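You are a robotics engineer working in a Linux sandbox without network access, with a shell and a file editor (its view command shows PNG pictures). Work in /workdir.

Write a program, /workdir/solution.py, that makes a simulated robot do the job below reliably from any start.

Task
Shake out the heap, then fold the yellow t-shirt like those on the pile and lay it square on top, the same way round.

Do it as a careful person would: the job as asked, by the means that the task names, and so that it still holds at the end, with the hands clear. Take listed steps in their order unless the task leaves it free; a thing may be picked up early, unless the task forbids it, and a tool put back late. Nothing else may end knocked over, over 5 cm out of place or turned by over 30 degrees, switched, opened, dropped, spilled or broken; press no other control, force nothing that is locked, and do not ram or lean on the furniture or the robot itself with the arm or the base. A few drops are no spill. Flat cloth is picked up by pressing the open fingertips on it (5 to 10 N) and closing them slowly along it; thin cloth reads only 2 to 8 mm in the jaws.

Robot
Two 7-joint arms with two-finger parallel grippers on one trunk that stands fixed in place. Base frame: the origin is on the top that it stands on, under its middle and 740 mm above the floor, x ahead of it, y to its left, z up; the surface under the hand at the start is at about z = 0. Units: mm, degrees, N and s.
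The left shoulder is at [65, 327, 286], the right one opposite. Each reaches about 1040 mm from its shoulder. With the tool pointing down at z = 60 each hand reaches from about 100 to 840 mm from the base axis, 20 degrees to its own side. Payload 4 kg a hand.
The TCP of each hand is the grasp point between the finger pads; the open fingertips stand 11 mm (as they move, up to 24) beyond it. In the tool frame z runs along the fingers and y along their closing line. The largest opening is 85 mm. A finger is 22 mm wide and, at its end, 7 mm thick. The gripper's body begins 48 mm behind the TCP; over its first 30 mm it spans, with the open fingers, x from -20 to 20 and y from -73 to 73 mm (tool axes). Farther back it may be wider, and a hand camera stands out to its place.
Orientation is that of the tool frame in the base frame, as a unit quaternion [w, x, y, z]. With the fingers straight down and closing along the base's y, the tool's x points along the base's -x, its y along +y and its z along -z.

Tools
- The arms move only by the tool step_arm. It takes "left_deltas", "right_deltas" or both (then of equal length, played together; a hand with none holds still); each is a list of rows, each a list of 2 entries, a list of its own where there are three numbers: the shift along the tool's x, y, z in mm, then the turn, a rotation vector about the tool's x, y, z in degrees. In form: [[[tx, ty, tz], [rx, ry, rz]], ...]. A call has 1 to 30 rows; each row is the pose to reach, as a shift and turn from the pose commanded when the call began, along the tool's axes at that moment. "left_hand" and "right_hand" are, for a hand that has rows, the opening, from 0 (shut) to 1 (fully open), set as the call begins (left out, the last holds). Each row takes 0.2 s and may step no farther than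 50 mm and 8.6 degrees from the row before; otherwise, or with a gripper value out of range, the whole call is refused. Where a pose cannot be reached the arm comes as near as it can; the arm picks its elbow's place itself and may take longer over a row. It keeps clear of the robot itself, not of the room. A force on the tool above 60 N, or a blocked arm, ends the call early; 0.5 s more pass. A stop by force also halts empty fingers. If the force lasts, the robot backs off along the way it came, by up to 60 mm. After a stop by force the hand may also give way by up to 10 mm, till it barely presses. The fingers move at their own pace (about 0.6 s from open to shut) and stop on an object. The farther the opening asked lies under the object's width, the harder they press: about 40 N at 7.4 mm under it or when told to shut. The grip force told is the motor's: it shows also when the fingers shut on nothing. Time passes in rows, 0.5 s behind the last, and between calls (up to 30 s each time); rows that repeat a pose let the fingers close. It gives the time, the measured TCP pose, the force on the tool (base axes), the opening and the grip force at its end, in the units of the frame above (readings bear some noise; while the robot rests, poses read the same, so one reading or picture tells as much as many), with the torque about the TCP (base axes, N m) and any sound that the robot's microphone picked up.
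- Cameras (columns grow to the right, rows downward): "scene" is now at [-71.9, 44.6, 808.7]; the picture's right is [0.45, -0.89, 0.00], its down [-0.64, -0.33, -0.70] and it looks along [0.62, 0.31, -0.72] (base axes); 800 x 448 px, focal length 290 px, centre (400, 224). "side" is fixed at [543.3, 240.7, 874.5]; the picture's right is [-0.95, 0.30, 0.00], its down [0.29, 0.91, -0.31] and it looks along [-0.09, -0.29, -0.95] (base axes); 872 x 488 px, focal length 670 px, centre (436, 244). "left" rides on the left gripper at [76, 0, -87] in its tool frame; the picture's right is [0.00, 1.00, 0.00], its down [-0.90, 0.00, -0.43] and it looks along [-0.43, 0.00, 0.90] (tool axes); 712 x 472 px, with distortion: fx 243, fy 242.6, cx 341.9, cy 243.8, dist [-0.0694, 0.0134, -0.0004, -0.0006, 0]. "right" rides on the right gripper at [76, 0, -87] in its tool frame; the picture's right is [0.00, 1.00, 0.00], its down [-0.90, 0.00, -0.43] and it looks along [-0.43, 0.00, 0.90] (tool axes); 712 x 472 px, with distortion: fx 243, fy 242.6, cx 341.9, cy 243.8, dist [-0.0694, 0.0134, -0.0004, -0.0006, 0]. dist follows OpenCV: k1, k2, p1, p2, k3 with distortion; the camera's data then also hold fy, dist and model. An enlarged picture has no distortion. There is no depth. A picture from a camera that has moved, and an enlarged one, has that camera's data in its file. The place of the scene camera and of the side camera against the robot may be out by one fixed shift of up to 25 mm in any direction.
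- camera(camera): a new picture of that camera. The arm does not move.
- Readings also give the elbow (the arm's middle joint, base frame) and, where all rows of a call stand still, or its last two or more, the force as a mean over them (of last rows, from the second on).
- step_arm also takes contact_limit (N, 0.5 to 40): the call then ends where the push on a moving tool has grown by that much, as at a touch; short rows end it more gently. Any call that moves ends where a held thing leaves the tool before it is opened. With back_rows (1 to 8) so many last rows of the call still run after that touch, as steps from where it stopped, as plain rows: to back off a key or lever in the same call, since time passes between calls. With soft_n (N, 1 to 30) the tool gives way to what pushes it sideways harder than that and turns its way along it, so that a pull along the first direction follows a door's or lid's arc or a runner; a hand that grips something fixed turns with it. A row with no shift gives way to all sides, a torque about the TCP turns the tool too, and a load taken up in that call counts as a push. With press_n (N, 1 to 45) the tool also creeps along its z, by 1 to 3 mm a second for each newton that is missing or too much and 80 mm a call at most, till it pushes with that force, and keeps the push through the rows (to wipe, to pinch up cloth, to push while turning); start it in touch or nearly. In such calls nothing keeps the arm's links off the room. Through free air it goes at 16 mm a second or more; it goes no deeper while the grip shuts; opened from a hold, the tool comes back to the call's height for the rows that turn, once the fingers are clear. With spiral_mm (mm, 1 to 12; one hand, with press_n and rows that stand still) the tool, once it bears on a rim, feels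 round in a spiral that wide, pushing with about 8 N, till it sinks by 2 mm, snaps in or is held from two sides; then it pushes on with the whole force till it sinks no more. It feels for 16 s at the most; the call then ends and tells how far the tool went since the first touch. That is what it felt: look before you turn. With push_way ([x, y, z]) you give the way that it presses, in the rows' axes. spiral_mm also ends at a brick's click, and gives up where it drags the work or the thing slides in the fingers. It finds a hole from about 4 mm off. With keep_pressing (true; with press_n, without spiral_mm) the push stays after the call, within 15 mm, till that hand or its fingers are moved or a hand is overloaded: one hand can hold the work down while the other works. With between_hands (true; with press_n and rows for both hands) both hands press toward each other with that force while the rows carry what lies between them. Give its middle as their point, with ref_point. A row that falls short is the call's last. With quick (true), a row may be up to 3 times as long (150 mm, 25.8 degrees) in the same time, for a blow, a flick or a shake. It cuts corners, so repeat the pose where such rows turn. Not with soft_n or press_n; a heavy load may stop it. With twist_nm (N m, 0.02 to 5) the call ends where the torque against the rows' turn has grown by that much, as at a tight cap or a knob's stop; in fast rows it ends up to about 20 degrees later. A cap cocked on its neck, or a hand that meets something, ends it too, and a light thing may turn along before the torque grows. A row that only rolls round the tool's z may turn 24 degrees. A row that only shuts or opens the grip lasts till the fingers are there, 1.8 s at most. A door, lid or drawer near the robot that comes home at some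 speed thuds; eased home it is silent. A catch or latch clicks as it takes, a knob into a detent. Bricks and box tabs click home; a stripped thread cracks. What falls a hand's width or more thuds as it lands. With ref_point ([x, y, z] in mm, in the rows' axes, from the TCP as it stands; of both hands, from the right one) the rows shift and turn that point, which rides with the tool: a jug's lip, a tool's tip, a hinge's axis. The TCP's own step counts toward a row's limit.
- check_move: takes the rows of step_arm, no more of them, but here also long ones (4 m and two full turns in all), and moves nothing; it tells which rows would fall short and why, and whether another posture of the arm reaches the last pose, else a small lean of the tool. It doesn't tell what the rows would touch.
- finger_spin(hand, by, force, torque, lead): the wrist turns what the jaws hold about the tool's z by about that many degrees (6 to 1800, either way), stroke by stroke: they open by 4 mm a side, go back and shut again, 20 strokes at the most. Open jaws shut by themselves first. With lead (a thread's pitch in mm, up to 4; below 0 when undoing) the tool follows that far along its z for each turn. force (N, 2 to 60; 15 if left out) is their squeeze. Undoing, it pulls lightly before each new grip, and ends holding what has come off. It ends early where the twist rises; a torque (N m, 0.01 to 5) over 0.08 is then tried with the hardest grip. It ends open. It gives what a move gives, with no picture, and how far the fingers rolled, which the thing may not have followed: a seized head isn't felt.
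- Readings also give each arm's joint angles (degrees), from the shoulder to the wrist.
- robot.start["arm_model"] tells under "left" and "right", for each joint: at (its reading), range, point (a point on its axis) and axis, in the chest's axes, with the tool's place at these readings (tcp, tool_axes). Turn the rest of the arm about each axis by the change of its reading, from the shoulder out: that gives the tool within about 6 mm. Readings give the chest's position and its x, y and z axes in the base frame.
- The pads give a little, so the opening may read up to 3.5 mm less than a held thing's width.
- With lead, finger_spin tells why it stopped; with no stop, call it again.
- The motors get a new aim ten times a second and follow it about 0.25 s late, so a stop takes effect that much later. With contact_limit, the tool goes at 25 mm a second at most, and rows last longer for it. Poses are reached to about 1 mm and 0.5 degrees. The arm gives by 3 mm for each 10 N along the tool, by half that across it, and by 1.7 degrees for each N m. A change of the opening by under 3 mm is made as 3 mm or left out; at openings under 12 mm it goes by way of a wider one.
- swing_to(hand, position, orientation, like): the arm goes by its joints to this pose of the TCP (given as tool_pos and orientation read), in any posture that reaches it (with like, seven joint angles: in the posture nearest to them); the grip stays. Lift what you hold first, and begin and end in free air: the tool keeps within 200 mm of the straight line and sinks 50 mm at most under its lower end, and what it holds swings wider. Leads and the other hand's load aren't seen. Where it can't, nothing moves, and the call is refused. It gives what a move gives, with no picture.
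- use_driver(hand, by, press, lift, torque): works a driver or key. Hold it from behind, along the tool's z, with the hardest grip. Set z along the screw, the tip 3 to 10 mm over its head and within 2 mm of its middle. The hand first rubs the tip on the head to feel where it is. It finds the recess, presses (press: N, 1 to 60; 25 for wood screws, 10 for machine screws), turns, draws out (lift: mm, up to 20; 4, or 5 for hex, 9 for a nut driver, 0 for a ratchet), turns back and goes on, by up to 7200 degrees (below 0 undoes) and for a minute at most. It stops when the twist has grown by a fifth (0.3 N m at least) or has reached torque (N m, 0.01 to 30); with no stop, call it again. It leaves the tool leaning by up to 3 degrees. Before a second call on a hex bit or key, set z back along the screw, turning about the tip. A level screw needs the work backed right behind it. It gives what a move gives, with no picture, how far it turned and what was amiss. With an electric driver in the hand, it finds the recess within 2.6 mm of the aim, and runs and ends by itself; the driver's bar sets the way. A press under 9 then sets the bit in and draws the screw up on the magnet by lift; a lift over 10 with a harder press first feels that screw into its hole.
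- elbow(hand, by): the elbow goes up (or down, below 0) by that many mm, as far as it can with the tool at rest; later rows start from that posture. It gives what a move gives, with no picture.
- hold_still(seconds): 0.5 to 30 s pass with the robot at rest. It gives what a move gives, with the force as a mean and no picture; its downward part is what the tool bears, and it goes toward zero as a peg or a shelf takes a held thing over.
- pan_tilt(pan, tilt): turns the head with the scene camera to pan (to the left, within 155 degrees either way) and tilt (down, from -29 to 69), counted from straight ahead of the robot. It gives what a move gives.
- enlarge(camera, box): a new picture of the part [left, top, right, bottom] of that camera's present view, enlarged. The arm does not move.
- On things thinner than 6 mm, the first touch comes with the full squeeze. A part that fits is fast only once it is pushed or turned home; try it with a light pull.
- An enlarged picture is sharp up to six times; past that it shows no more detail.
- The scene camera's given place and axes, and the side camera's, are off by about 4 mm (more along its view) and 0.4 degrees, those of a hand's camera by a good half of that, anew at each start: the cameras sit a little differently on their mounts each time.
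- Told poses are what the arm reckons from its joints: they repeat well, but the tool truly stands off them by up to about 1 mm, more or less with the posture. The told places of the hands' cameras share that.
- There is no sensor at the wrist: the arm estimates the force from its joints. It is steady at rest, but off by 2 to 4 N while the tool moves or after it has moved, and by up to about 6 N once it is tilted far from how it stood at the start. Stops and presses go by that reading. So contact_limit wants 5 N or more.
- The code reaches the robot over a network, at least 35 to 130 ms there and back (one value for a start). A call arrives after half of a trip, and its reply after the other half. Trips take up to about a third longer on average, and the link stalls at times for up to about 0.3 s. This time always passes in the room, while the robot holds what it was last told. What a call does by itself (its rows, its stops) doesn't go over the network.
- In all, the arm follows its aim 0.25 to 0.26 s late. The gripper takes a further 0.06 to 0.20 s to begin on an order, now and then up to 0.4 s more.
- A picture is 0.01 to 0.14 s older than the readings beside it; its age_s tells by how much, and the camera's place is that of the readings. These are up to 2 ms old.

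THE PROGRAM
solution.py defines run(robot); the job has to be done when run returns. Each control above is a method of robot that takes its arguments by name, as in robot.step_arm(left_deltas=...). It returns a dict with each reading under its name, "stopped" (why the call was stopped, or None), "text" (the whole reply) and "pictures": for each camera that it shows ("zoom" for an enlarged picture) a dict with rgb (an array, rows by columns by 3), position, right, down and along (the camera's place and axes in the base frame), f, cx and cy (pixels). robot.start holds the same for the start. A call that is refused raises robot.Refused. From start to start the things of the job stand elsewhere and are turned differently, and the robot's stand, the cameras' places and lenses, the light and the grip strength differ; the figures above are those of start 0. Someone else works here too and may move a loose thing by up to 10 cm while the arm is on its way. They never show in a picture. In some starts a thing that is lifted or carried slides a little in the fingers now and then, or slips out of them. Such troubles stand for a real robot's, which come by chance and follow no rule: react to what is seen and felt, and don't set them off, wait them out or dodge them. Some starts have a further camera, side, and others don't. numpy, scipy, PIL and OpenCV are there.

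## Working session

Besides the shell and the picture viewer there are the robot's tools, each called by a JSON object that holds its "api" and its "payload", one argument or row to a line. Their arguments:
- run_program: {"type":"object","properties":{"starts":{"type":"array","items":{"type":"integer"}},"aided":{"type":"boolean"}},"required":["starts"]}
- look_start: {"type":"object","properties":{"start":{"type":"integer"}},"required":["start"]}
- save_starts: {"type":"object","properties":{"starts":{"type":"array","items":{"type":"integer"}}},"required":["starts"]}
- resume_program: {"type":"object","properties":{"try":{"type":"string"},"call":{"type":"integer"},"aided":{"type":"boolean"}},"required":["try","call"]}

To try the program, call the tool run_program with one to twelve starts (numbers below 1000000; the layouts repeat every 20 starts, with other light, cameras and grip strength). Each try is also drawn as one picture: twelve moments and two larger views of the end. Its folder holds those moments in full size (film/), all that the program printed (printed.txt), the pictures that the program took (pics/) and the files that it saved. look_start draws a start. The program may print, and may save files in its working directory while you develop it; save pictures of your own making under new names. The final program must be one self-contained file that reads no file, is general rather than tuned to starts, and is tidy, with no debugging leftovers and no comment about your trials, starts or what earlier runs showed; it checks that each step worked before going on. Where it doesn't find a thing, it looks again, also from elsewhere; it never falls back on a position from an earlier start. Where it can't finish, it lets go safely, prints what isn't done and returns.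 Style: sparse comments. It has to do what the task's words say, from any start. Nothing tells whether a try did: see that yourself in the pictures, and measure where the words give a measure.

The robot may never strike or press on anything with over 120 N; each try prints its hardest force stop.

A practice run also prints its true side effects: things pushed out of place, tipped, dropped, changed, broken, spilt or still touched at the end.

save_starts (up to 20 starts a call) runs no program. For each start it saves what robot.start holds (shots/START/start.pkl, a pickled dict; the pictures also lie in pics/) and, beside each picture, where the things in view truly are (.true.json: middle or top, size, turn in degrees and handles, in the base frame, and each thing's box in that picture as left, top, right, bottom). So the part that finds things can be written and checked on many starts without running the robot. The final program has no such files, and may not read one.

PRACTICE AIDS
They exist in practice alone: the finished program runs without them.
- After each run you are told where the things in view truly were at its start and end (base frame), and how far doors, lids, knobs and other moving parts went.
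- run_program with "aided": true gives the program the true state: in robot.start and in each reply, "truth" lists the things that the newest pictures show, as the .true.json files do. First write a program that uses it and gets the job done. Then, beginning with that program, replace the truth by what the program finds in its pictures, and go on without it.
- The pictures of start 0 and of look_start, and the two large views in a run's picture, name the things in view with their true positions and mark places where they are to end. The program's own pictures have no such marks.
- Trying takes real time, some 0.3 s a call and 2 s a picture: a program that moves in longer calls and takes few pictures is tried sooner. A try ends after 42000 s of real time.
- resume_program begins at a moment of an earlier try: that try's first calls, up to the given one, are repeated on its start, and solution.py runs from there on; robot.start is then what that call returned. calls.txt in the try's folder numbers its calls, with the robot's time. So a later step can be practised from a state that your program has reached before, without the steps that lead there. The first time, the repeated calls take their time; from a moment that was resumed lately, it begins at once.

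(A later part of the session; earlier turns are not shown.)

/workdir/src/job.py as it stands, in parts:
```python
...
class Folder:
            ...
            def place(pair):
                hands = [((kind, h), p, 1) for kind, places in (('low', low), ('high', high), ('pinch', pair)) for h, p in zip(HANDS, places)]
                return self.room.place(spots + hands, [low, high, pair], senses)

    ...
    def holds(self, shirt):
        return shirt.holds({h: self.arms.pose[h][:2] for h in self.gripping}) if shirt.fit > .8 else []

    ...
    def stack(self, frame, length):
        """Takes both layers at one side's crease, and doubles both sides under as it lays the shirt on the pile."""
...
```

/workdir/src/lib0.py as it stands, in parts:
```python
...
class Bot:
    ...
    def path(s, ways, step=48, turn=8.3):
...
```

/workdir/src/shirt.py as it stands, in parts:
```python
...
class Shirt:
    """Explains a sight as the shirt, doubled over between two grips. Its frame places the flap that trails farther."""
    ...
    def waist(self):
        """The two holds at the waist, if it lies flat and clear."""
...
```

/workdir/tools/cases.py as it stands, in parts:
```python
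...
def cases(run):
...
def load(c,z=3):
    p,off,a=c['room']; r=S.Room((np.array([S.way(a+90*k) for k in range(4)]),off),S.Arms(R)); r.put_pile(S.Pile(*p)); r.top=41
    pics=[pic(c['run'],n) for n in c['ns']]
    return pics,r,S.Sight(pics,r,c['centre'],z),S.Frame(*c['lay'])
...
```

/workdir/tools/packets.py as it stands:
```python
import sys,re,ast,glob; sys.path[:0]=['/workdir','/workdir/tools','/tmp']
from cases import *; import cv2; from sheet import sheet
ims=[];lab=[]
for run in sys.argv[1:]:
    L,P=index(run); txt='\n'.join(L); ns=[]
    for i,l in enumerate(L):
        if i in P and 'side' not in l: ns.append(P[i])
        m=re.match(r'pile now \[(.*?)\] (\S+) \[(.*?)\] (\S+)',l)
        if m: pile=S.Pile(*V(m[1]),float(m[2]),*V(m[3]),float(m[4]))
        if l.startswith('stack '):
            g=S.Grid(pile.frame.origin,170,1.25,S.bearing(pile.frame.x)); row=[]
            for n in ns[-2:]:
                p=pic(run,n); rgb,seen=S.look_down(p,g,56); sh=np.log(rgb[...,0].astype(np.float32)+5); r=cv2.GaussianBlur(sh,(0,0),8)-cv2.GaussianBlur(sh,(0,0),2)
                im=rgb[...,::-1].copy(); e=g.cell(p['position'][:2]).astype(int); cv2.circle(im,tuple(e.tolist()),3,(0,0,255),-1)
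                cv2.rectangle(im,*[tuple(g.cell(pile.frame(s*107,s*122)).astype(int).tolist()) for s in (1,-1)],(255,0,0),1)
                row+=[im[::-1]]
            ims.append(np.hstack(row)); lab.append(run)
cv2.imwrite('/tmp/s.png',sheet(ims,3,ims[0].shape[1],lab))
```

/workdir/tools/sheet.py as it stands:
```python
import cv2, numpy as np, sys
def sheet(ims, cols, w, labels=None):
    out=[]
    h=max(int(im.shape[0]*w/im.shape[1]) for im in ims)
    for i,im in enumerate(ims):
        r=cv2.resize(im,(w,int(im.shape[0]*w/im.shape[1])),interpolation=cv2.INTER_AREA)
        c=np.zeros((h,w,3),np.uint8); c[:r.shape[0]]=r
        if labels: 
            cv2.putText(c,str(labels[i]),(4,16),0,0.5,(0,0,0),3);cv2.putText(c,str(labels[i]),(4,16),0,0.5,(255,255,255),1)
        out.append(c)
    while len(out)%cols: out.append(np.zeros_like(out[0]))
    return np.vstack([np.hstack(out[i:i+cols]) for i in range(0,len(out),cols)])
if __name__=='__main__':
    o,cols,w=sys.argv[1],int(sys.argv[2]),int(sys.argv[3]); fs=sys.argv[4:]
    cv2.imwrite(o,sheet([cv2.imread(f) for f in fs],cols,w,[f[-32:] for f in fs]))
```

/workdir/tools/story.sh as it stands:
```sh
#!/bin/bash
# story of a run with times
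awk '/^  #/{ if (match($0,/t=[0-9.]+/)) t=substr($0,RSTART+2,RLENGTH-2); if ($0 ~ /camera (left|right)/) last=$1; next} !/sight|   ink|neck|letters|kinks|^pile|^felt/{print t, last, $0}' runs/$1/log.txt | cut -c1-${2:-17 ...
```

```bash
cd /workdir && for s in 339 359 342; do echo "=== $s"; tools/story.sh 021_start$s; done; for s in 336 325 321 330 338; do grep ^stack runs/021_start$s/log.txt; done
```

```text
=== 339
43.1 #15 plan tail left right 0.0 [590. 380.] -140
61.1 #27 plan tail right left 0.5 [490. 280.] -130
80.4 #40 plan tail left right 0.0 [190.  50.] 40
100.5 #53 plan ends right 5.1 [370. 340.] -20 1.0
115.0 #53 span 530
129.5 #72 shirt fit 0.82 [195. 394.] [-135.   19.] up False [245. 361.]e [-135.   19.]right
129.5 #72    pairs
141.9 #72 plan tail right right 0.6 [560. 230.] -140
161.8 #89 plan tail right left 0.7 [460. 300.] -125
182.2 #101 plan tail left right 0.0 [250.  20.] 50
205.0 #115 plan ends right 6.7 [390. 330.] -15 1.0
220.2 #115 span 470
232.7 #134 shirt fit 0.59 [  3. 448.] [-15.  19.] up False
232.7 #134    pairs
247.3 #134 plan tail right right 0.8 [ 140. -150.] 50
267.1 #152 plan tail right left 1.4 [490. 280.] -130
286.9 #164 plan tail left right 0.2 [230. -40.] 55
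307.2 #177 plan ends right 6.0 [370. 340.] -20 1.0
323.9 #177 span 508
336.5 #196 shirt fit 0.89 [147. 418.] [-159.   67.] up False [-159.   67.]right
336.5 #196    pairs
351.7 #196 plan tail right right 0.4 [ 210. -250.] 75
373.4 #213 plan tail right left 0.8 [460. 300.] -125
391.5 #225 plan tail left right 1.1 [250.  20.] 50
412.2 #238 plan ends right 7.3 [370. 340.] -20 1.0
426.3 #238 span 530
438.9 #259 shirt fit 0.95 [153.  19.] [-237.  370.] up True [200. 387.] [245. 361.] [155.  21.]e [-237.  370.]right
438.9 #259    pairs 11.5[200. 387.][-237.  370.]1 12.2[245. 361.][-237.  370.]1
460.8 #259 span 463
473.3 #278 shirt fit 0.97 [200. 387.] [-237.  370.] up True [-155.   75.]
473.3 #278    waist [0.0, 0.0, 0.9, 1.0, 0.0, 0.0]
473.3 #278    halve 0.0 11.1 12.0
491.3 #278 span 280
511.1 #300    halved [292.  60.] 55 length 239 skew -6.0 mark 63.0 [0.0, 0.0, 0.0, 0.0, 0.013]
511.1 #300    stack 24.0 side -1 gap 28 mast [232, 69, 236, 85] [488. 161.   0.  55.  -3.  -4.] [390.  20.   0.  55.   7.  10.] | [124. 554. 255. 122.   4.  -7.] [214. 40
557.6 #329 stack [ 8. -3.] 4.4 [214. 238.] 58.0 mark [  5. -52.] out 5 ridges 150.0
=== 359
41.0 #15 plan tail left right 0.0 [600. 380.] -140
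62.8 #27 plan tail right left 0.5 [490. 280.] -130
82.0 #40 plan tail left right 0.0 [200.  40.] 40
99.8 #53 plan ends right 5.9 [370. 330.] -20 1.0
113.9 #53 span 505
126.2 #72 shirt fit 0.91 [159.  37.] [-141.  421.] up False [155.  21.]e [-141.  421.]right
126.2 #72    pairs
141.0 #72 plan tail left right 0.6 [ 270. -140.] 85
161.1 #89 plan ends right 6.4 [370. 330.] -20 1.0
177.4 #89 span 495
190.1 #108 shirt fit 0.97 [240. 346.] [-159.   43.] up False [200. 387.] [-200.  387.] [245. 361.]e [-159.   43.]right
190.1 #108    pairs 12.1[200. 387.][-200.  387.]1 14.2[-200.  387.][-159.   43.]1 20.7[245. 361.][-200.  387.]1
212.7 #108 span 400
224.2 #127 shirt fit 0.96 [200. 387.] [-200.  387.] up True [155.  75.] [-155.   75.]
224.2 #127    waist [0.0, 0.0, 1.0, 1.0, 0.0, 0.0]
224.2 #127    halve 0.0 6.6 13.7
239.4 #127 span 280
258.4 #148    halved [625. 170.] 130 length 253 skew -9.0 mark 64.0 [0.0, 0.0, 0.0, 0.071, 0.078]
258.4 #148    pairs 56.0[-155.   21.][-245.  361.]1 71.1[-155.   21.][-245.  361.]0
269.2 #148 plan tail left right 0.3 [200.  40.] 40
281.7 #161 LOST no end of the shirt lies within reach
288.0 #161 plan tail left right 0.0 [620. 350.] -150
309.2 #172 plan tail right left 3.1 [490. 280.] -130
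328.6 #184 plan tail left right 0.3 [ 270. -140.] 85
349.9 #198 plan ends right 7.6 [260. 130.] 5 1.0
365.6 #198 span 472
378.8 #217 shirt fit 0.9 [129.  19.] [-93. 439.] up True [200. 387.] [-155.   21.] [245. 361.] [155.  21.]e [-93. 439.]right
378.8 #217    pairs 45.1[200. 387.][-93. 439.]1 57.3[245. 361.][-93. 439.]1 64.2[155.  21.][200. 387.]1 72.6[155.  21.][245. 361.]1
400.1 #217 span 273
413.1 #237 shirt fit 0.84 [200. 387.] [-93. 439.] up True [155.  21.] [155.  75.] [245. 361.]e
413.1 #237    pairs 35.5[245. 361.][155.  75.]1 36.6[245. 361.][155.  21.]1
434.9 #237 span 340
442.5 #237    gap -21.28520240150965 {'left': array([550., 526.,  10.,  35.,  -0.,  -0.]), 'right': array([270., 334.,  10.,  35.,   0.,   0.])} {'left': array([526., 561
442.5 #237 LOST the arms would meet
465.4 #261 plan tail right right 0.1 [ 140. -150.] 55
486.6 #276 plan tail right left 1.5 [450. 300.] -120
506.3 #288 plan tail left right 0.1 [170. 100.] 30
524.1 #301 plan ends right 7.1 [240. 120.] 0 1.0
539.0 #301 span 530
552.1 #321 shirt fit 0.94 [153.  19.] [-237.  370.] up False [200. 387.] [245. 361.] [155.  21.]e [-237.  370.]right
552.1 #321    pairs 9.0[200. 387.][-237.  370.]1 10.9[245. 361.][-237.  370.]1
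573.3 #321 span 454
585.8 #340 shirt fit 0.95 [200. 387.] [-237.  370.] up True [155.  21.] [155.  75.] [-155.   75.] [245. 361.]e
585.8 #340    waist [0.02, 0.0, 1.0, 0.92, 0.0, 0.0]
585.8 #340    halve 0.0 7.2 14.2
600.1 #340 span 280
620.6 #362    halved [647. 181.] 134 length 255 skew 15.0 mark 68.0 [0.0, 0.0, 0.0, 0.0, 0.019]
620.6 #362    stack 24.3 side 1 gap 13 mast [236, 100, 236, 105] [437. 247.   0. -46.   3.  -4.] [556. 126.   0. -46. -12.  12.] | [374. 696. 255. -59.   4.  -7.] [449. 5
670.3 #392 stack [-1. -4.] -0.1 [204. 242.] 76.0 mark [-12. -42.] out 9 ridges 306.0
=== 342
38.2 #15 plan tail left right 0.0 [640. 310.] -155
57.2 #27 plan tail right left 0.3 [580. 190.] -145
76.7 #40 plan tail left right 0.0 [230. -20.] 45
94.8 #53 plan ends right 0.7 [270. 150.] -5 1.0
110.9 #53 LOST the cloth slipped out
113.8 #53 plan tail right left 0.7 [580. 190.] -145
130.1 #73 plan ends right 1.4 [300. 140.] 0 1.0
146.4 #73 span 516
159.0 #93 shirt fit 0.75 [159.  61.] [-141.  421.] up True
159.0 #93    pairs
171.8 #93 plan tail right right 0.0 [ 140. -180.] 60
188.3 #111 plan tail right left 1.4 [490. 280.] -130
206.3 #123 plan tail left right 0.5 [250. -90.] 60
224.3 #136 plan ends right 0.8 [270. 150.] -5 1.0
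238.8 #136 span 530
252.3 #155 shirt fit 0.93 [219. 379.] [-159.   19.] up False [-200.  387.] [245. 361.]e [-159.   19.]right
252.3 #155    pairs 7.2[-200.  387.][-159.   19.]1
273.8 #155 span 398
285.3 #175 shirt fit 0.91 [-200.  387.] [-159.   19.] up True [200. 387.] [245. 361.] [-245.  361.]e
285.3 #175    waist [0.01, 0.0, 0.92, 0.0, 0.0, 0.1]
285.3 #175    halve 0.7 7.1 10.8
303.8 #175 span 280
323.0 #198    halved [316.  -7.] 71 length 240 skew -12.0 mark 54.0 [0.0, 0.0, 0.0, 0.008, 0.024]
323.0 #198    stack 26.6 side -1 gap 25 mast [236, 69, 236, 80] [ 477.  142.    0. -109.   -2.   -5.] [ 421.  -21.    0. -109.    2.    7.] | [186. 567. 255. -57.   4.  -
372.9 #228 stack [  9. -12.] -5.6 [210. 235.] 68.0 mark [ 21. -61.] out 18 ridges 162.0
stack [-7. -8.] -0.2 [206. 226.] 62.0 mark [ -6. -46.] out 7 ridges 398.0
stack [-8.  2.] -0.3 [215. 234.] 62.0 mark [  9. -52.] out 5 ridges 78.0
stack [-5.  2.] -0.5 [212. 236.] 60.0 mark [ -8. -49.] out 9 ridges 68.0
stack [-1. -2.] -1.7 [209. 234.] 60.0 mark [ -5. -53.] out 7 ridges 50.0
stack [-4. -1.] -1.7 [213. 244.] 64.0 mark [ -3. -51.] out 8 ridges 112.0
```

```bash
cd /workdir && cat tools/looks.py; cat tools/tops.py; cat tools/cases.py | head -60
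```

```text
"looks.py out [r= h= cols=] start...: top view of every look after a lay"
import sys,glob,re,numpy as np,cv2; sys.path[:0]=['/workdir','/workdir/tools']
import solution as S; from tops import pic,top; from sheet import sheet
def index(run):
    L=open(f'/workdir/runs/{run}/log.txt').read().split('\n')
    P=sorted(f.split('/')[-1][:3] for f in glob.glob(f'/workdir/runs/{run}/pics/*.png') if '/000_' not in f)
    cams=[i for i,l in enumerate(L) if re.match(r'  #\d+ (camera|enlarge)',l)]
    return L,dict(zip(cams,P))
if __name__=='__main__':
    o=dict(r=1.9,h=400,cols=4,key='look/view'); ims=[]; lab=[]
    for a in sys.argv[2:]:
        if '=' in a: k,v=a.split('='); o[k]=v; continue
        L,P=index(a); n=0
        for i,l in enumerate(L):
            if o['key'] in l:
                ns=[]; j=i+1
                while j<len(L) and (j in P or 'TRUE' in L[j]):
                    if j in P: ns.append(P[j])
                    j+=1
                m=next(filter(None,(re.search(r'sight \d+ \[\s*(\S+)\s+(\S+)\]',x) for x in L[j:j+8])),None)
                if not m or not ns or 'not where' in ' '.join(L[j:j+2]): continue
                ims.append(top([pic(a,n) for n in ns],[float(m[1]),float(m[2])],float(o['h']),float(o['r']),4)); lab.append(a[9:]+' '+l.split()[1]+' '+','.join(ns))
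    cv2.imwrite(sys.argv[1],sheet(ims,int(o['cols']),ims[0].shape[1],lab))
"tops.py out run n1,n2 n3,n4 ... : merged top views (x up, y left). options c=x,y h=half r=res z= cols="
import sys,glob,json,numpy as np,cv2; sys.path[:0]=['/workdir','/workdir/tools']
import solution as S
from sheet import sheet
def pic(run,n):
    f=glob.glob(f'/workdir/runs/{run}/pics/{int(n):03d}_*.png')[0]; p=json.load(open(f[:-4]+'.json'))
    p=p.get('camera_data',p)
    for k in('position','right','down','along'): p[k]=np.array(p[k],float)
    p['rgb']=np.ascontiguousarray(cv2.imread(f)[...,::-1]); p['name']=f.split('/')[-1]; return p
def top(pics,c,h,r,z):
    g=S.Grid(c,h,r); best=np.full(g.xy.shape[:2],np.inf); im=np.zeros(g.xy.shape[:2]+(3,),np.uint8)
    for p in pics:
        rgb,seen=S.look_down(p,g,z); a=S.norm(g.xy-p['position'][:2]); t=seen&(a<best); best[t]=a[t]; im[t]=rgb[t]
    im=np.ascontiguousarray(im[::-1,::-1].transpose(1,0,2)[...,::-1])
    for k in range(-1000,1200,100):
        for j in range(-1000,1200,100):
            cv2.circle(im,(int((c[1]+h-j)/r),int((c[0]+h-k)/r)),1,(255,0,0),-1)
    return im
def pairs(run):
    L=sorted(f.split('/')[-1] for f in glob.glob(f'/workdir/runs/{run}/pics/*.png')); out=[]
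    for a,b in zip(L,L[1:]):
        if 'left' in a and 'right' in b and int(b[:3])==int(a[:3])+1 and pic(run,a[:3])['position'][2]>300: out.append((a[:3],b[:3]))
    return out
if __name__=='__main__':
    o=dict(c='420,30',h=380,r=1.3,z=4,cols=3); ims=[]; lab=[]
    for a in sys.argv[2:]:
        if '=' in a: k,v=a.split('='); o[k]=v; continue
        if '_start' in a: run=a; continue
        for ns in (pairs(run)[2:] if a=='all' else [pairs(run)[int(a)]] if a[0]=='-' else [a.split(',')]):
            ims.append(top([pic(run,n) for n in ns],[float(v) for v in o['c'].split(',')],float(o['h']),float(o['r']),float(o['z']))); lab.append(run[4:]+' '+','.join(ns))
    cv2.imwrite(sys.argv[1],sheet(ims,int(o['cols']),ims[0].shape[1],lab))
"every look after a lay in a run's log, as a test case"
import sys,re,ast,pickle,numpy as np; sys.path[:0]=['/workdir','/workdir/tools']
import solution as S; from tops import pic; from looks import index
S.log=lambda *a:None
class R: start=pickle.load(open('/workdir/shots/0/start.pkl','rb'))
V=lambda s:np.array(s.split(),float)
def cases(run):
    L,P=index(run); sp=[]; ns=[]; T=None; out=[]; held={}; poses={}
    for i,l in enumerate(L):
        m=re.match(r'pile \[(.*?)\] (\S+) \[(.*?)\] (\S+) table \[(.*?)\] (\S+)',l)
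        if m: rm=(S.vec(V(m[1]),float(m[2]),V(m[3]),float(m[4])),V(m[5]),float(m[6]))
        m=re.search(r' t=(\S+)',l)
        if m: t=float(m[1])
        if re.search(r'/spread \d+ L',l): sp.append([V(v) for v in re.findall(r' [LR]\[([^\]]*)\]',l)]); ns=[]; rel=None
        if 'spread/release' in l and rel is None: rel=re.findall(r' ([LR])\[',l)
        if 'look/view' in l: looking=True
        elif i not in P and 'TRUE' not in l: looking=False
        if i in P and looking: ns.append(P[i])
        m=re.search(r'truth (\[\[.*?\]\]) (\[.*?\])',l)
        if m: T=np.array(ast.literal_eval(m[1])+[ast.literal_eval(m[2])],float)
        m=re.search(r'sight \d+ \[(.*?)\]',l)
        if m and len(sp)>1 and ns:
            l0,r0=sp[-1]; o=(l0+r0)[:2]/2; y=S.unit((l0-r0)[:2]); x=S.across(y); x=x*np.sign(x@((sp[-2][0]+sp[-2][1])[:2]/2-o))
            span=float(re.findall(r'\nspan (\d+)','\n'.join(L[:i]))[-1]); nxt=' '.join(L[i+1:i+7])
            kind='half' if any('halve/spread' in x for x in L[max(i-45,0):i]) and span<300 else 'ends' if len(rel)==1 or any('by_ends' in x for x in L[i-22:i]) else 'pair'
            g=re.search(r'shirt fit \S+ \[(.*?)\] \[(.*?)\]',nxt)
            out.append(dict(run=run,t=t,ns=ns,lay=(o,x,y),span=span,kind=kind,centre=V(m[1]),room=rm,truth=T,grips=(V(g[1]),V(g[2])) if g else None,
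                            held={h:p[:2] for h,p in zip(S.HANDS,sp[-1]) if h[0].upper() not in rel})); sp=[]; ns=[]
    return out
def load(c,z=3):
    p,off,a=c['room']; r=S.Room((np.array([S.way(a+90*k) for k in range(4)]),off),S.Arms(R)); r.put_pile(S.Pile(*p)); r.top=41
    pics=[pic(c['run'],n) for n in c['ns']]
    return pics,r,S.Sight(pics,r,c['centre'],z),S.Frame(*c['lay'])
if __name__=='__main__':
    for a in sys.argv[1:]:
        for c in cases(a): print(a,c['t'],c['kind'],c['ns'],c['span'],c['grips'],list(c['held']))
```

```bash
cd /workdir && python tools/packets.py 021_start342 021_start339 021_start359 021_start336 021_start325 021_start321 021_start330 021_start338
```

```text
(no output)
```

View /tmp/s.png

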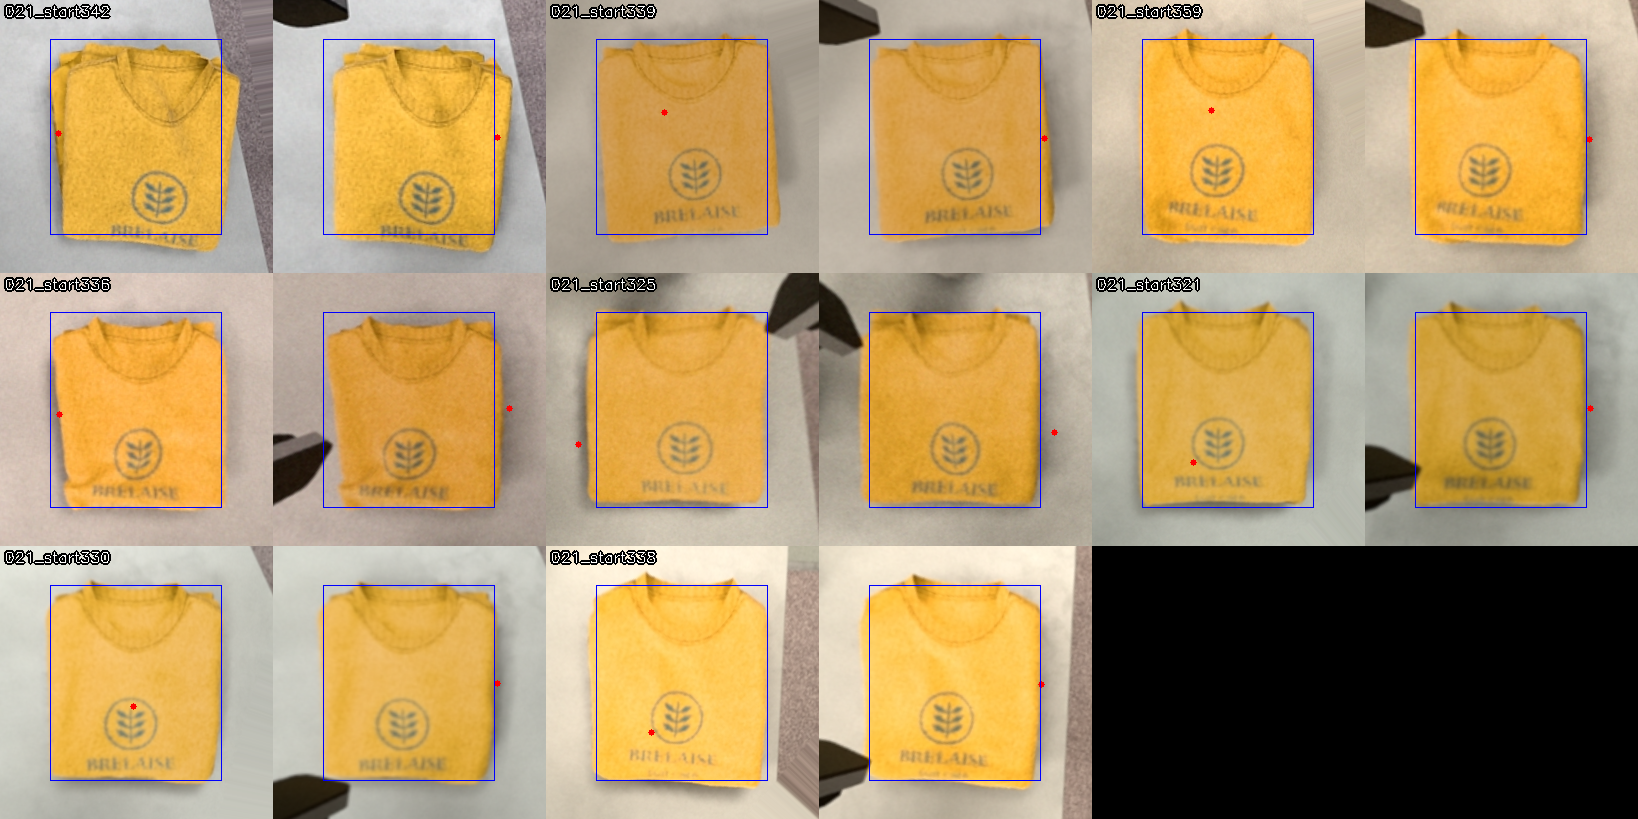

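```bash
cd /workdir && python tools/looks.py /tmp/a.png r=2.0 h=400 cols=4 021_start326 2>&1 | tail -3; python - <<'EOF'
import cv2
im=cv2.imread('/tmp/a.png'); print(im.shape); cv2.imwrite('/tmp/a.png',im[:im.shape[0]//4*1+0][:]) if False else cv2.imwrite('/tmp/a.png',im[:402])
EOF
python tools/looks.py /tmp/b.png r=2.0 h=400 cols=4 021_start322 021_start337; python - <<'EOF'
import cv2,numpy as np
a=cv2.imread('/tmp/a.png'); b=cv2.imread('/tmp/b.png'); cv2.imwrite('/tmp/s.png',np.vstack([a,b]))
EOF
```

```text
(1604, 1604, 3)
```

View /tmp/s.png

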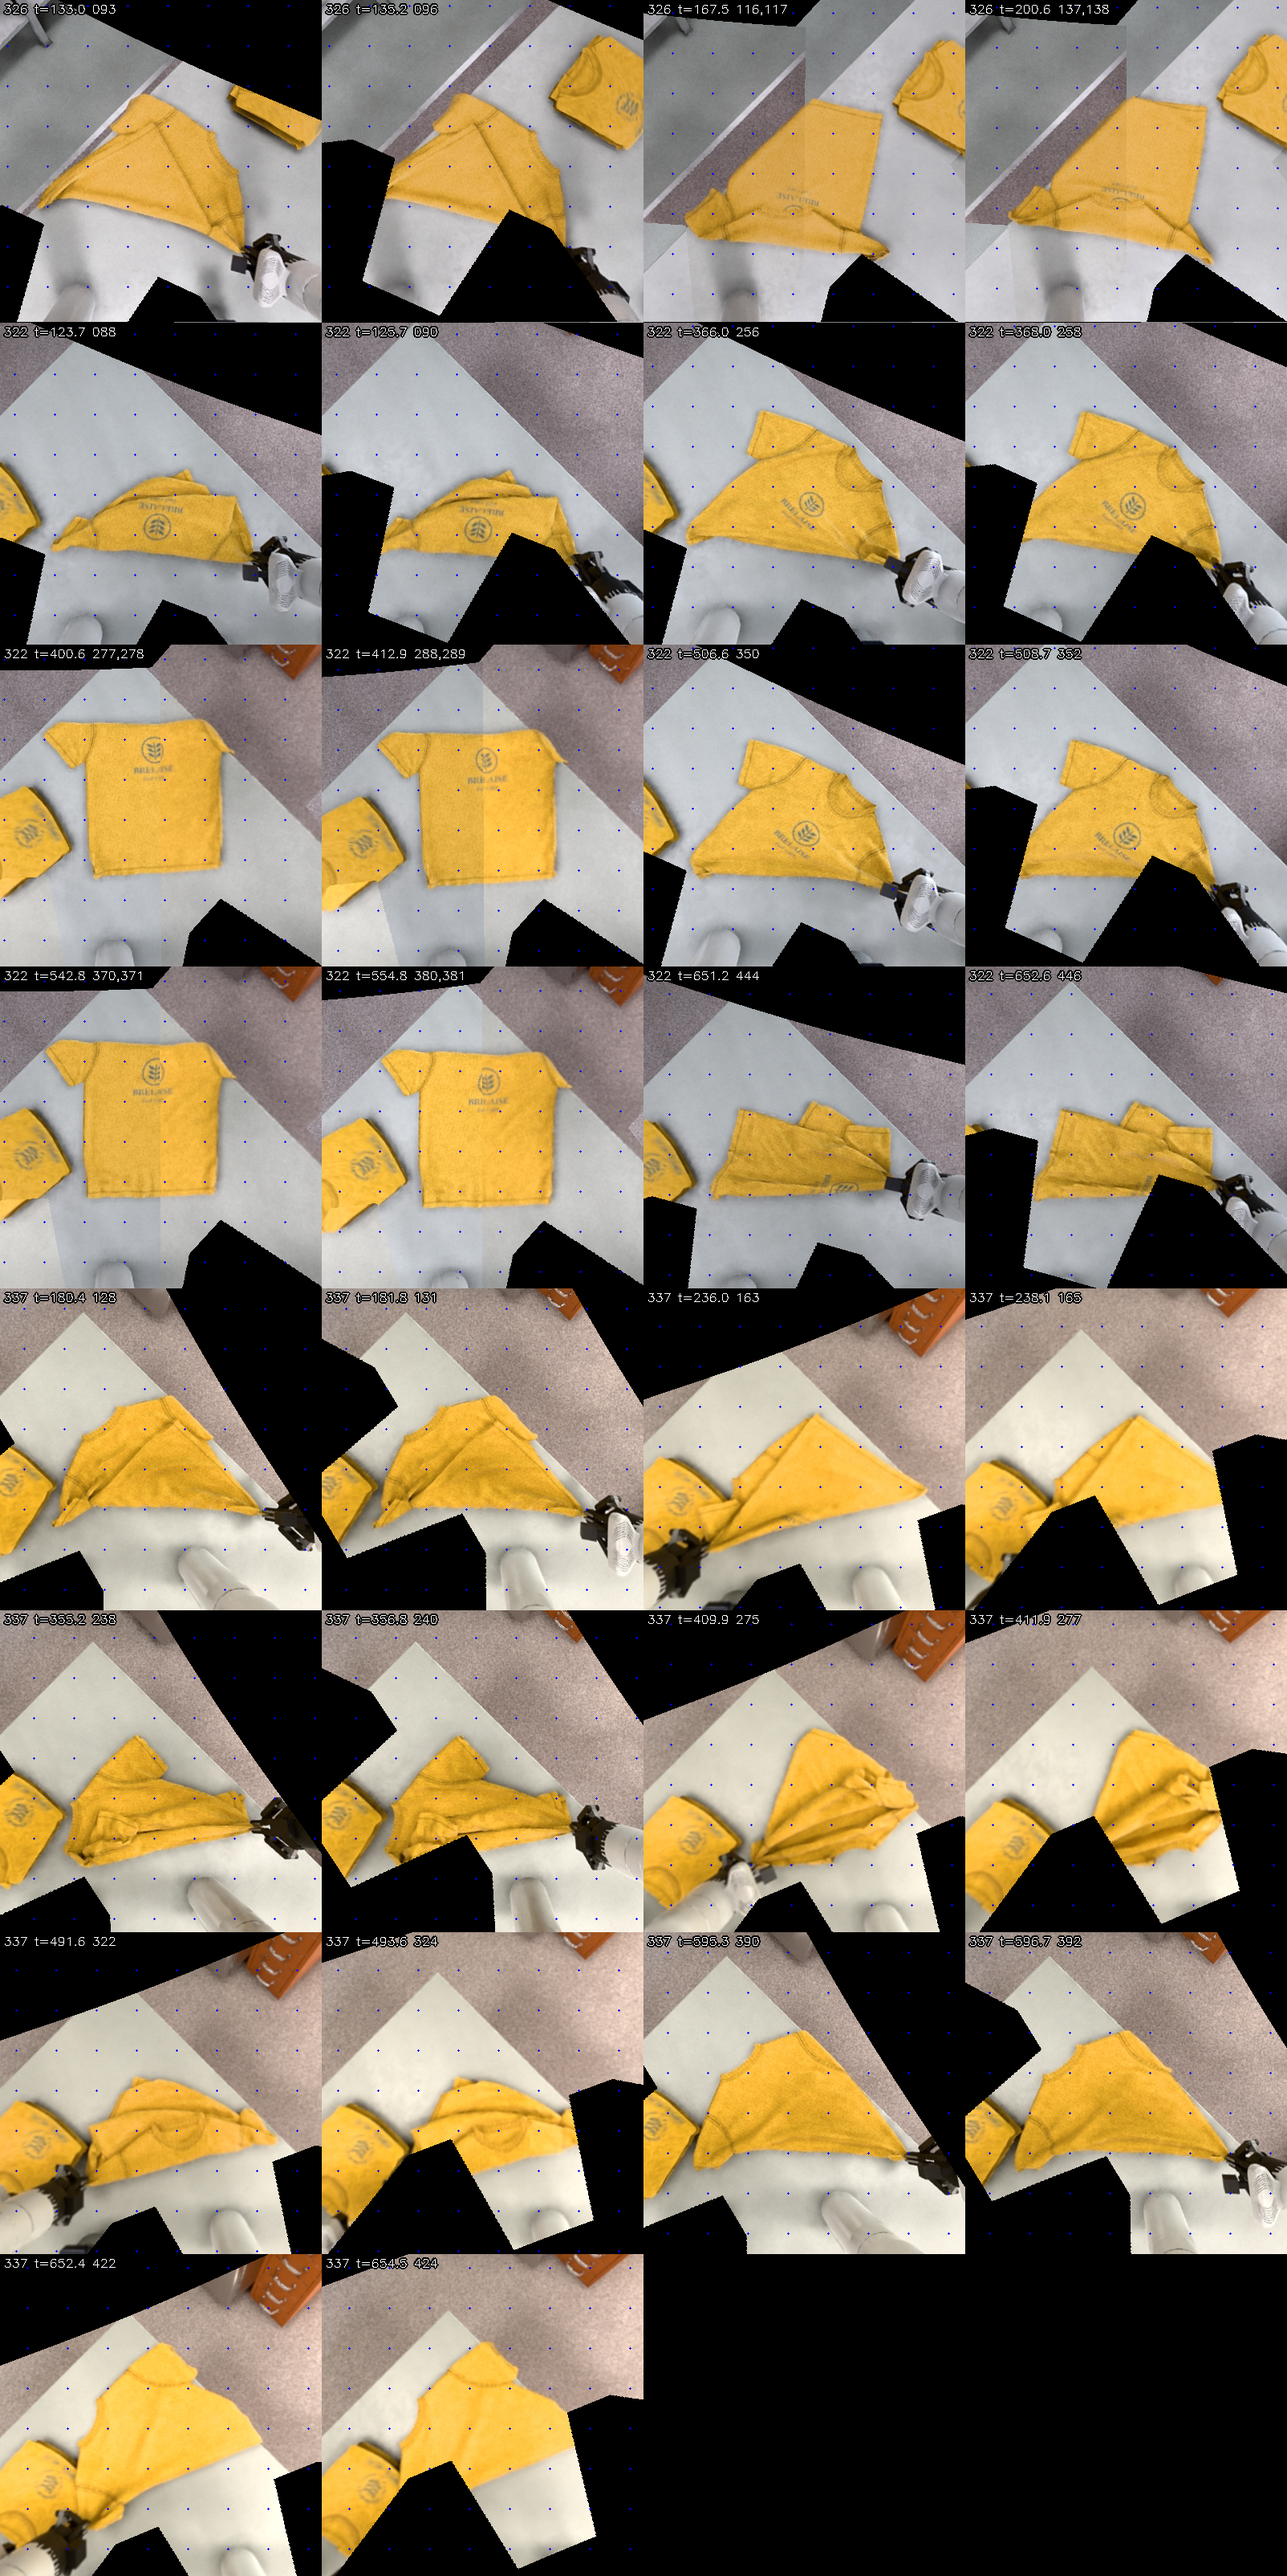

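```bash
cd /workdir && grep -E "^pile " runs/021_start3*/log.txt | cut -c1-150; cat tools/layouts.py | head -30; grep -E "sight" runs/021_start322/log.txt | tr '\n' ' '
```

```text
runs/021_start320/log.txt:pile [332. 369.] 148 [204. 229.] 34.0 table [658. 262. 536. 526.] 45.0
runs/021_start320/log.txt:pile now [330. 371.] 146.7 [206. 227.] 32.0
runs/021_start321/log.txt:pile [358. 420.] 140 [204. 228.] 30.0 table [760. 320. 508. 478.] 45.0
runs/021_start321/log.txt:pile now [354. 421.] 137.7 [201. 224.] 34.0
runs/021_start322/log.txt:pile [349. 571.] 124 [192. 217.] 40 table [808. 424. 496. 380.] 45.0
runs/021_start325/log.txt:pile [220. 154.] 126 [196. 219.] 40.0 table [460. 278. 704. 524.] 45.0
runs/021_start325/log.txt:pile now [217. 154.] 127.8 [200. 225.] 34.0
runs/021_start326/log.txt:pile [ 582. -190.] 54 [201. 224.] 32.0 table [632. 768. 206. 680.] 35.0
runs/021_start330/log.txt:pile [367. 380.] 111 [196. 223.] 40.0 table [764. 326. 588. 476.] 45.0
runs/021_start330/log.txt:pile now [365. 382.] 110.0 [200. 226.] 32.0
runs/021_start336/log.txt:pile [ 444. -186.] 46 [200. 224.] 34.0 table [466. 484. 332. 656.] 45.0
runs/021_start336/log.txt:pile now [ 434. -176.] 44.2 [229. 225.] 30.0
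runs/021_start337/log.txt:pile [236. 156.] 141 [196. 222.] 40.0 table [464. 274. 628. 530.] 45.0
runs/021_start338/log.txt:pile [356. 442.] 140 [204. 232.] 34.0 table [712. 416. 380. 386.] 45.0
runs/021_start338/log.txt:pile now [353. 447.] 138.2 [202. 227.] 34.0
runs/021_start339/log.txt:pile [289. 553.] 120 [200. 225.] 40 table [808. 464. 488. 332.] 45.0
runs/021_start339/log.txt:pile now [289. 560.] 122.0 [200. 224.] 36.0
runs/021_start342/log.txt:pile [352. 572.] 124 [196. 225.] 40 table [812. 422. 552. 380.] 45.0
runs/021_start342/log.txt:pile now [351. 576.] 122.8 [201. 223.] 38.0
runs/021_start359/log.txt:pile [291. 549.] 121 [199. 239.] 40 table [808. 556. 448. 338.] 45.0
runs/021_start359/log.txt:pile now [290. 558.] 120.8 [202. 226.] 42.0
runs/021_start359/log.txt:pile now [290. 559.] 120.9 [201. 225.] 44.0
import json,numpy as np
TAB={0:(659,535),1:(762,477),2:(812,382),3:(717,390),4:(470,529),5:(462,527),6:(527,767),7:(710,424),8:(470,537),9:(770,377),10:(775,479),11:(720,429),12:(662,532),13:(712,437),14:(462,532),15:(663,530),16:(477,662),17:(462,537),18:(708,382),19:(815,332)}
def layout(i):
    T={}
    import glob
    for f in glob.glob(f'/workdir/shots/{i}/pics/000_*.true.json'):
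        for t in json.load(open(f))['things']: T[tuple(t['centre'])]=t
    heap=[t for t in T.values() if 'own_corners' in t][0]
    piles=sorted([t for t in T.values() if 'yaw' in t],key=lambda t:-t['centre'][2])
    return TAB[i],heap,piles
   sight 1 [382. 190.]    sight 2 [416.  75.]    sight 3 [371. 121.]    sight 4 [429. 136.]    sight 5 [342.  37.]    sight 6 [345. 136.]    sight 7 [359. 103.]    sight 8 [387. 167.]    sight 9 [416.  75.]    sight 10 [368.  83.]    sight 11 [402. 137.]    sight 12 [361. 127.]    sight 13 [343. 190.]    sight 14 [368.  83.]    sight 15 [408. 122.]    sight 16 [437. 210.]    sight 17 [462. 240.]    sight 18 [300.  -5.]    sight 19 [361. 127.]    sight 20 [363. 149.]    sight 21 [408. 122.]    sight 22 [437. 210.]    sight 23 [461. 244.]    sight 24 [323.  68.]    sight 25 [416.  75.]    sight 26 [322.  53.]    sight 27 [469. 164.] 
```

```bash
cd /workdir && ls runs/021_start326/pics | head -20; python - <<'EOF'
import cv2,glob,numpy as np,sys
sys.path.insert(0,'tools'); from sheet import sheet
fs=sorted(glob.glob('runs/021_start326/pics/*.png'))
fs=[f for f in fs if '/000_' not in f and 'side' not in f][:5]
ims=[cv2.resize(cv2.imread(f),(640,424)) for f in fs]
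ims+= [cv2.resize(cv2.imread('runs/021_start322/sight16.png'),(424,424))]
ims[-1]=np.pad(ims[-1],((0,0),(0,216),(0,0)))
ims+=[cv2.resize(cv2.imread(glob.glob(f'runs/021_start322/pics/{n}_*.png')[0]),(640,424)) for n in (277,278)]
cv2.imwrite('/tmp/s.png',sheet(ims,3,640,[f[-14:] for f in fs]+['322 sight','277','278']))
EOF
```

```text
000_left.json
000_left.png
000_right.json
000_right.png
000_scene.json
000_scene.png
000_side.json
000_side.png
006_scene.json
006_scene.png
008_left.json
008_left.png
009_right.json
009_right.png
011_left.json
011_left.png
012_right.json
012_right.png
020_right.json
020_right.png
```

View /tmp/s.png

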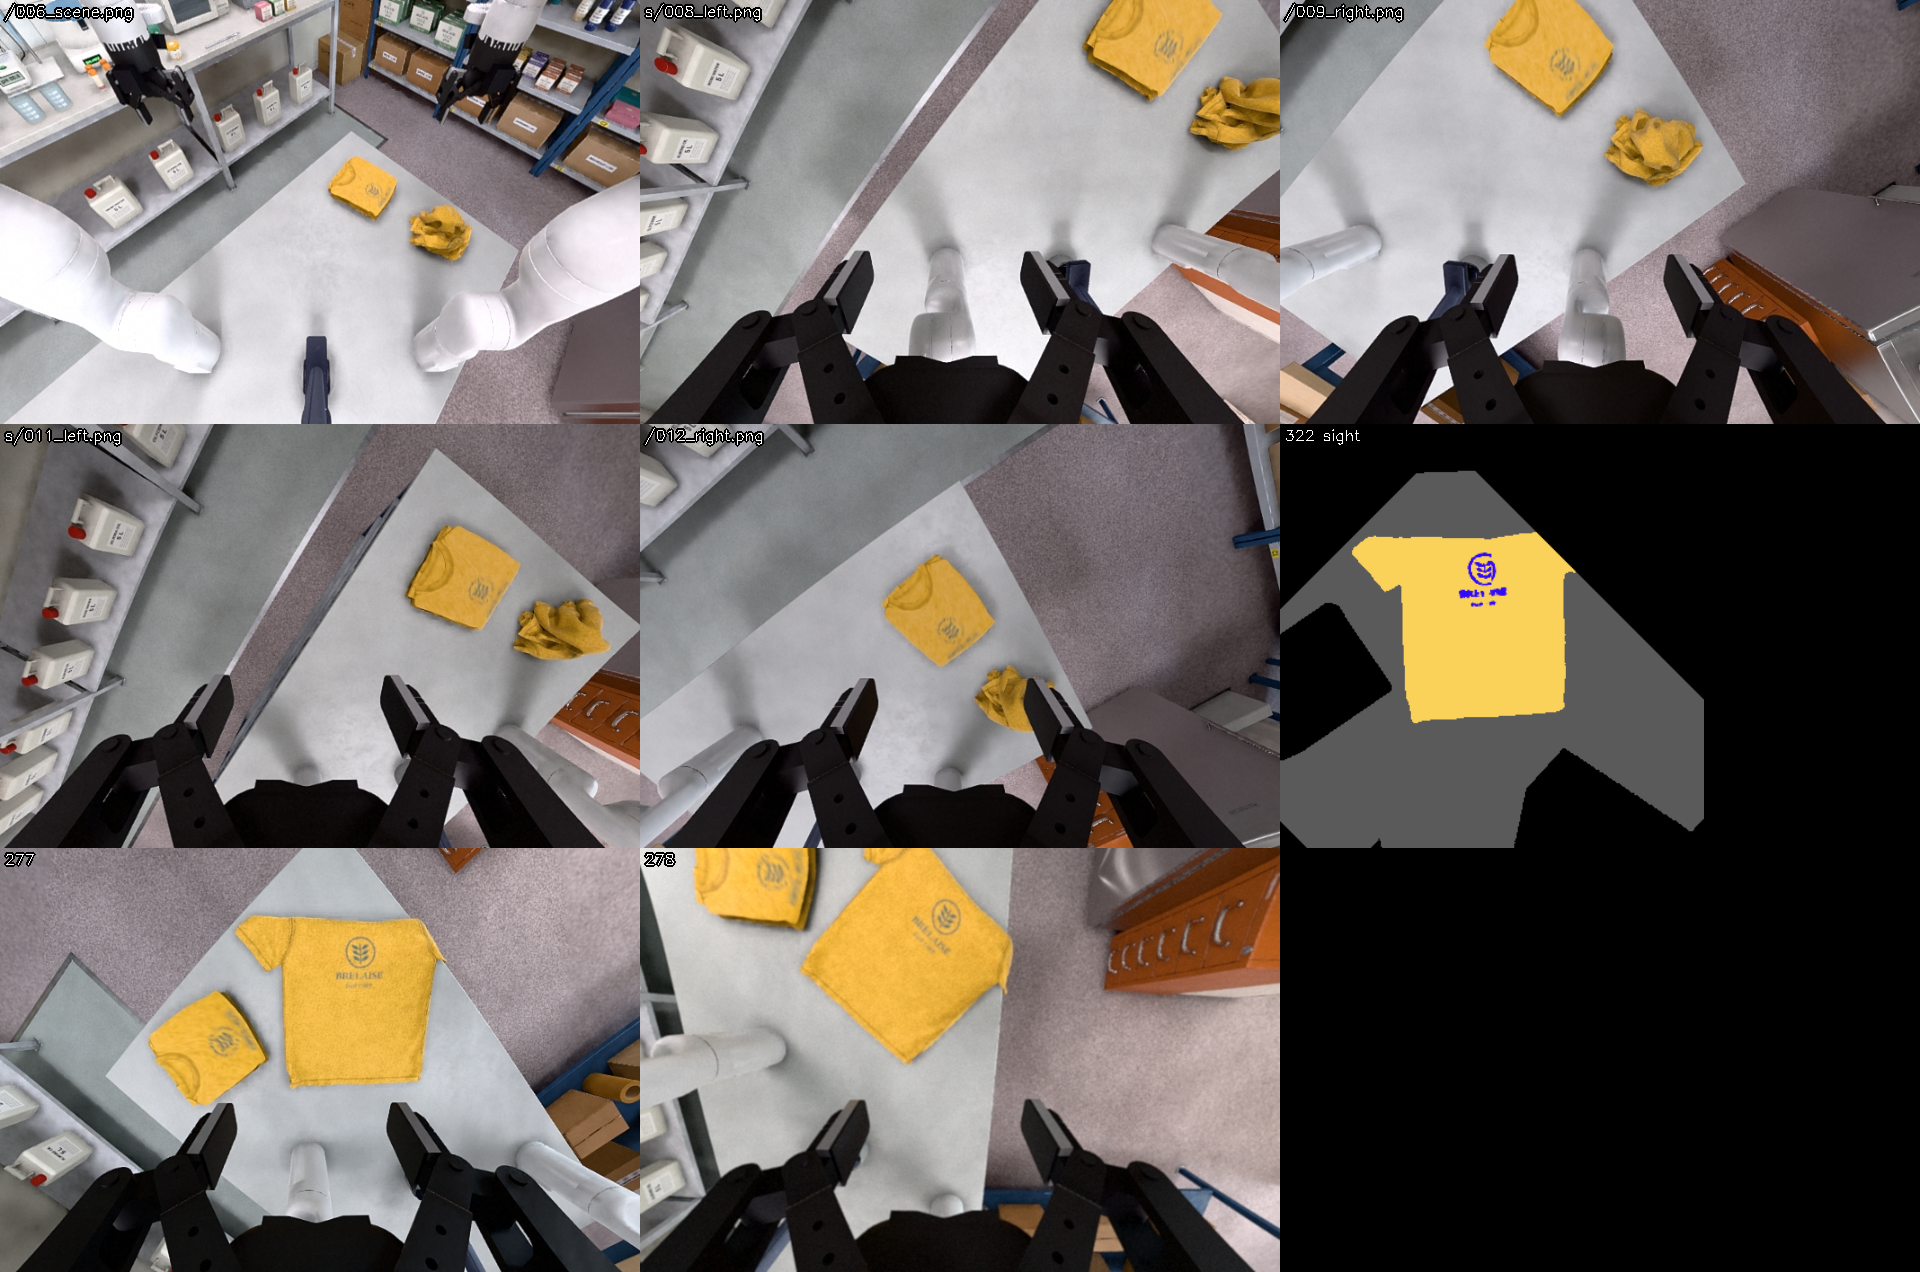

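```bash
cd /workdir && cat > tools/fitview.py <<'EOF'
"fitview.py run[:t,...] ...: fitted outlines over the top views"
import sys; sys.path[:0]=['/workdir','/workdir/tools']
from cases import *; import cv2; from sheet import sheet; from tops import top
S.log=lambda *a: print('  ',*a) if a[0].strip() in ('waist',) else None
ims=[];lab=[]; r=1.3; H=380
for a in sys.argv[1:]:
    run,_,ts=a.partition(':')
    for c in cases(run):
        if ts and not any(abs(c['t']-float(t))<4 for t in ts.split(',')): continue
        pics,room,sight,lay=load(c)
        sh=S.Shirt(sight,lay,c['span'],c['grips'] if c['kind']=='pair' else None)
        im=top(pics,c['centre'],H,r,3); px=lambda xy:np.round(np.stack([(c['centre'][1]+H-xy[...,1])/r,(c['centre'][0]+H-xy[...,0])/r],-1)).astype(np.int32)
        for f,col in zip(sh.flaps,((0,0,255),(255,0,0))): cv2.polylines(im,[px(f.place(S.OUTLINE))],True,col,1)
        for h in sh.holds(c['held']): cv2.circle(im,tuple(map(int,px(h.place))),5,(0,120,0) if h.flat else (255,0,255),2)
        print(run,c['t'],round(sh.fit,2),sh.grips); w=sh.waist()
        for h in w or []: cv2.circle(im,tuple(map(int,px(h.place))),7,(255,255,255),2)
        ims.append(im); lab.append(f"{run[9:]} {c['t']} {sh.fit:.2f}")
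cv2.imwrite('/tmp/s.png',sheet(ims,3,ims[0].shape[1],lab))
EOF
python tools/fitview.py 021_start322:400,542 021_start339:473 021_start337:181,596 021_start339:129
```

```text
021_start322 400.6 0.92 (array([200., 387.]), array([-237.,  370.]))
      waist [0.02, 0.02, 1.0, 0.0, 0.0, 1.0]
021_start322 542.8 0.92 (array([200., 387.]), array([-237.,  370.]))
      waist [0.02, 0.02, 1.0, 0.0, 0.0, 1.0]
021_start339 473.3 0.96 (array([200., 387.]), array([-237.,  370.]))
      waist [0.0, 0.0, 0.9, 1.0, 0.0, 0.0]
021_start337 181.8 0.94 (array([243., 367.]), array([-159.,   43.]))
021_start337 596.7 0.95 (array([243., 367.]), array([-135.,   19.]))
021_start339 129.5 0.82 (array([195., 394.]), array([-135.,   19.]))
```

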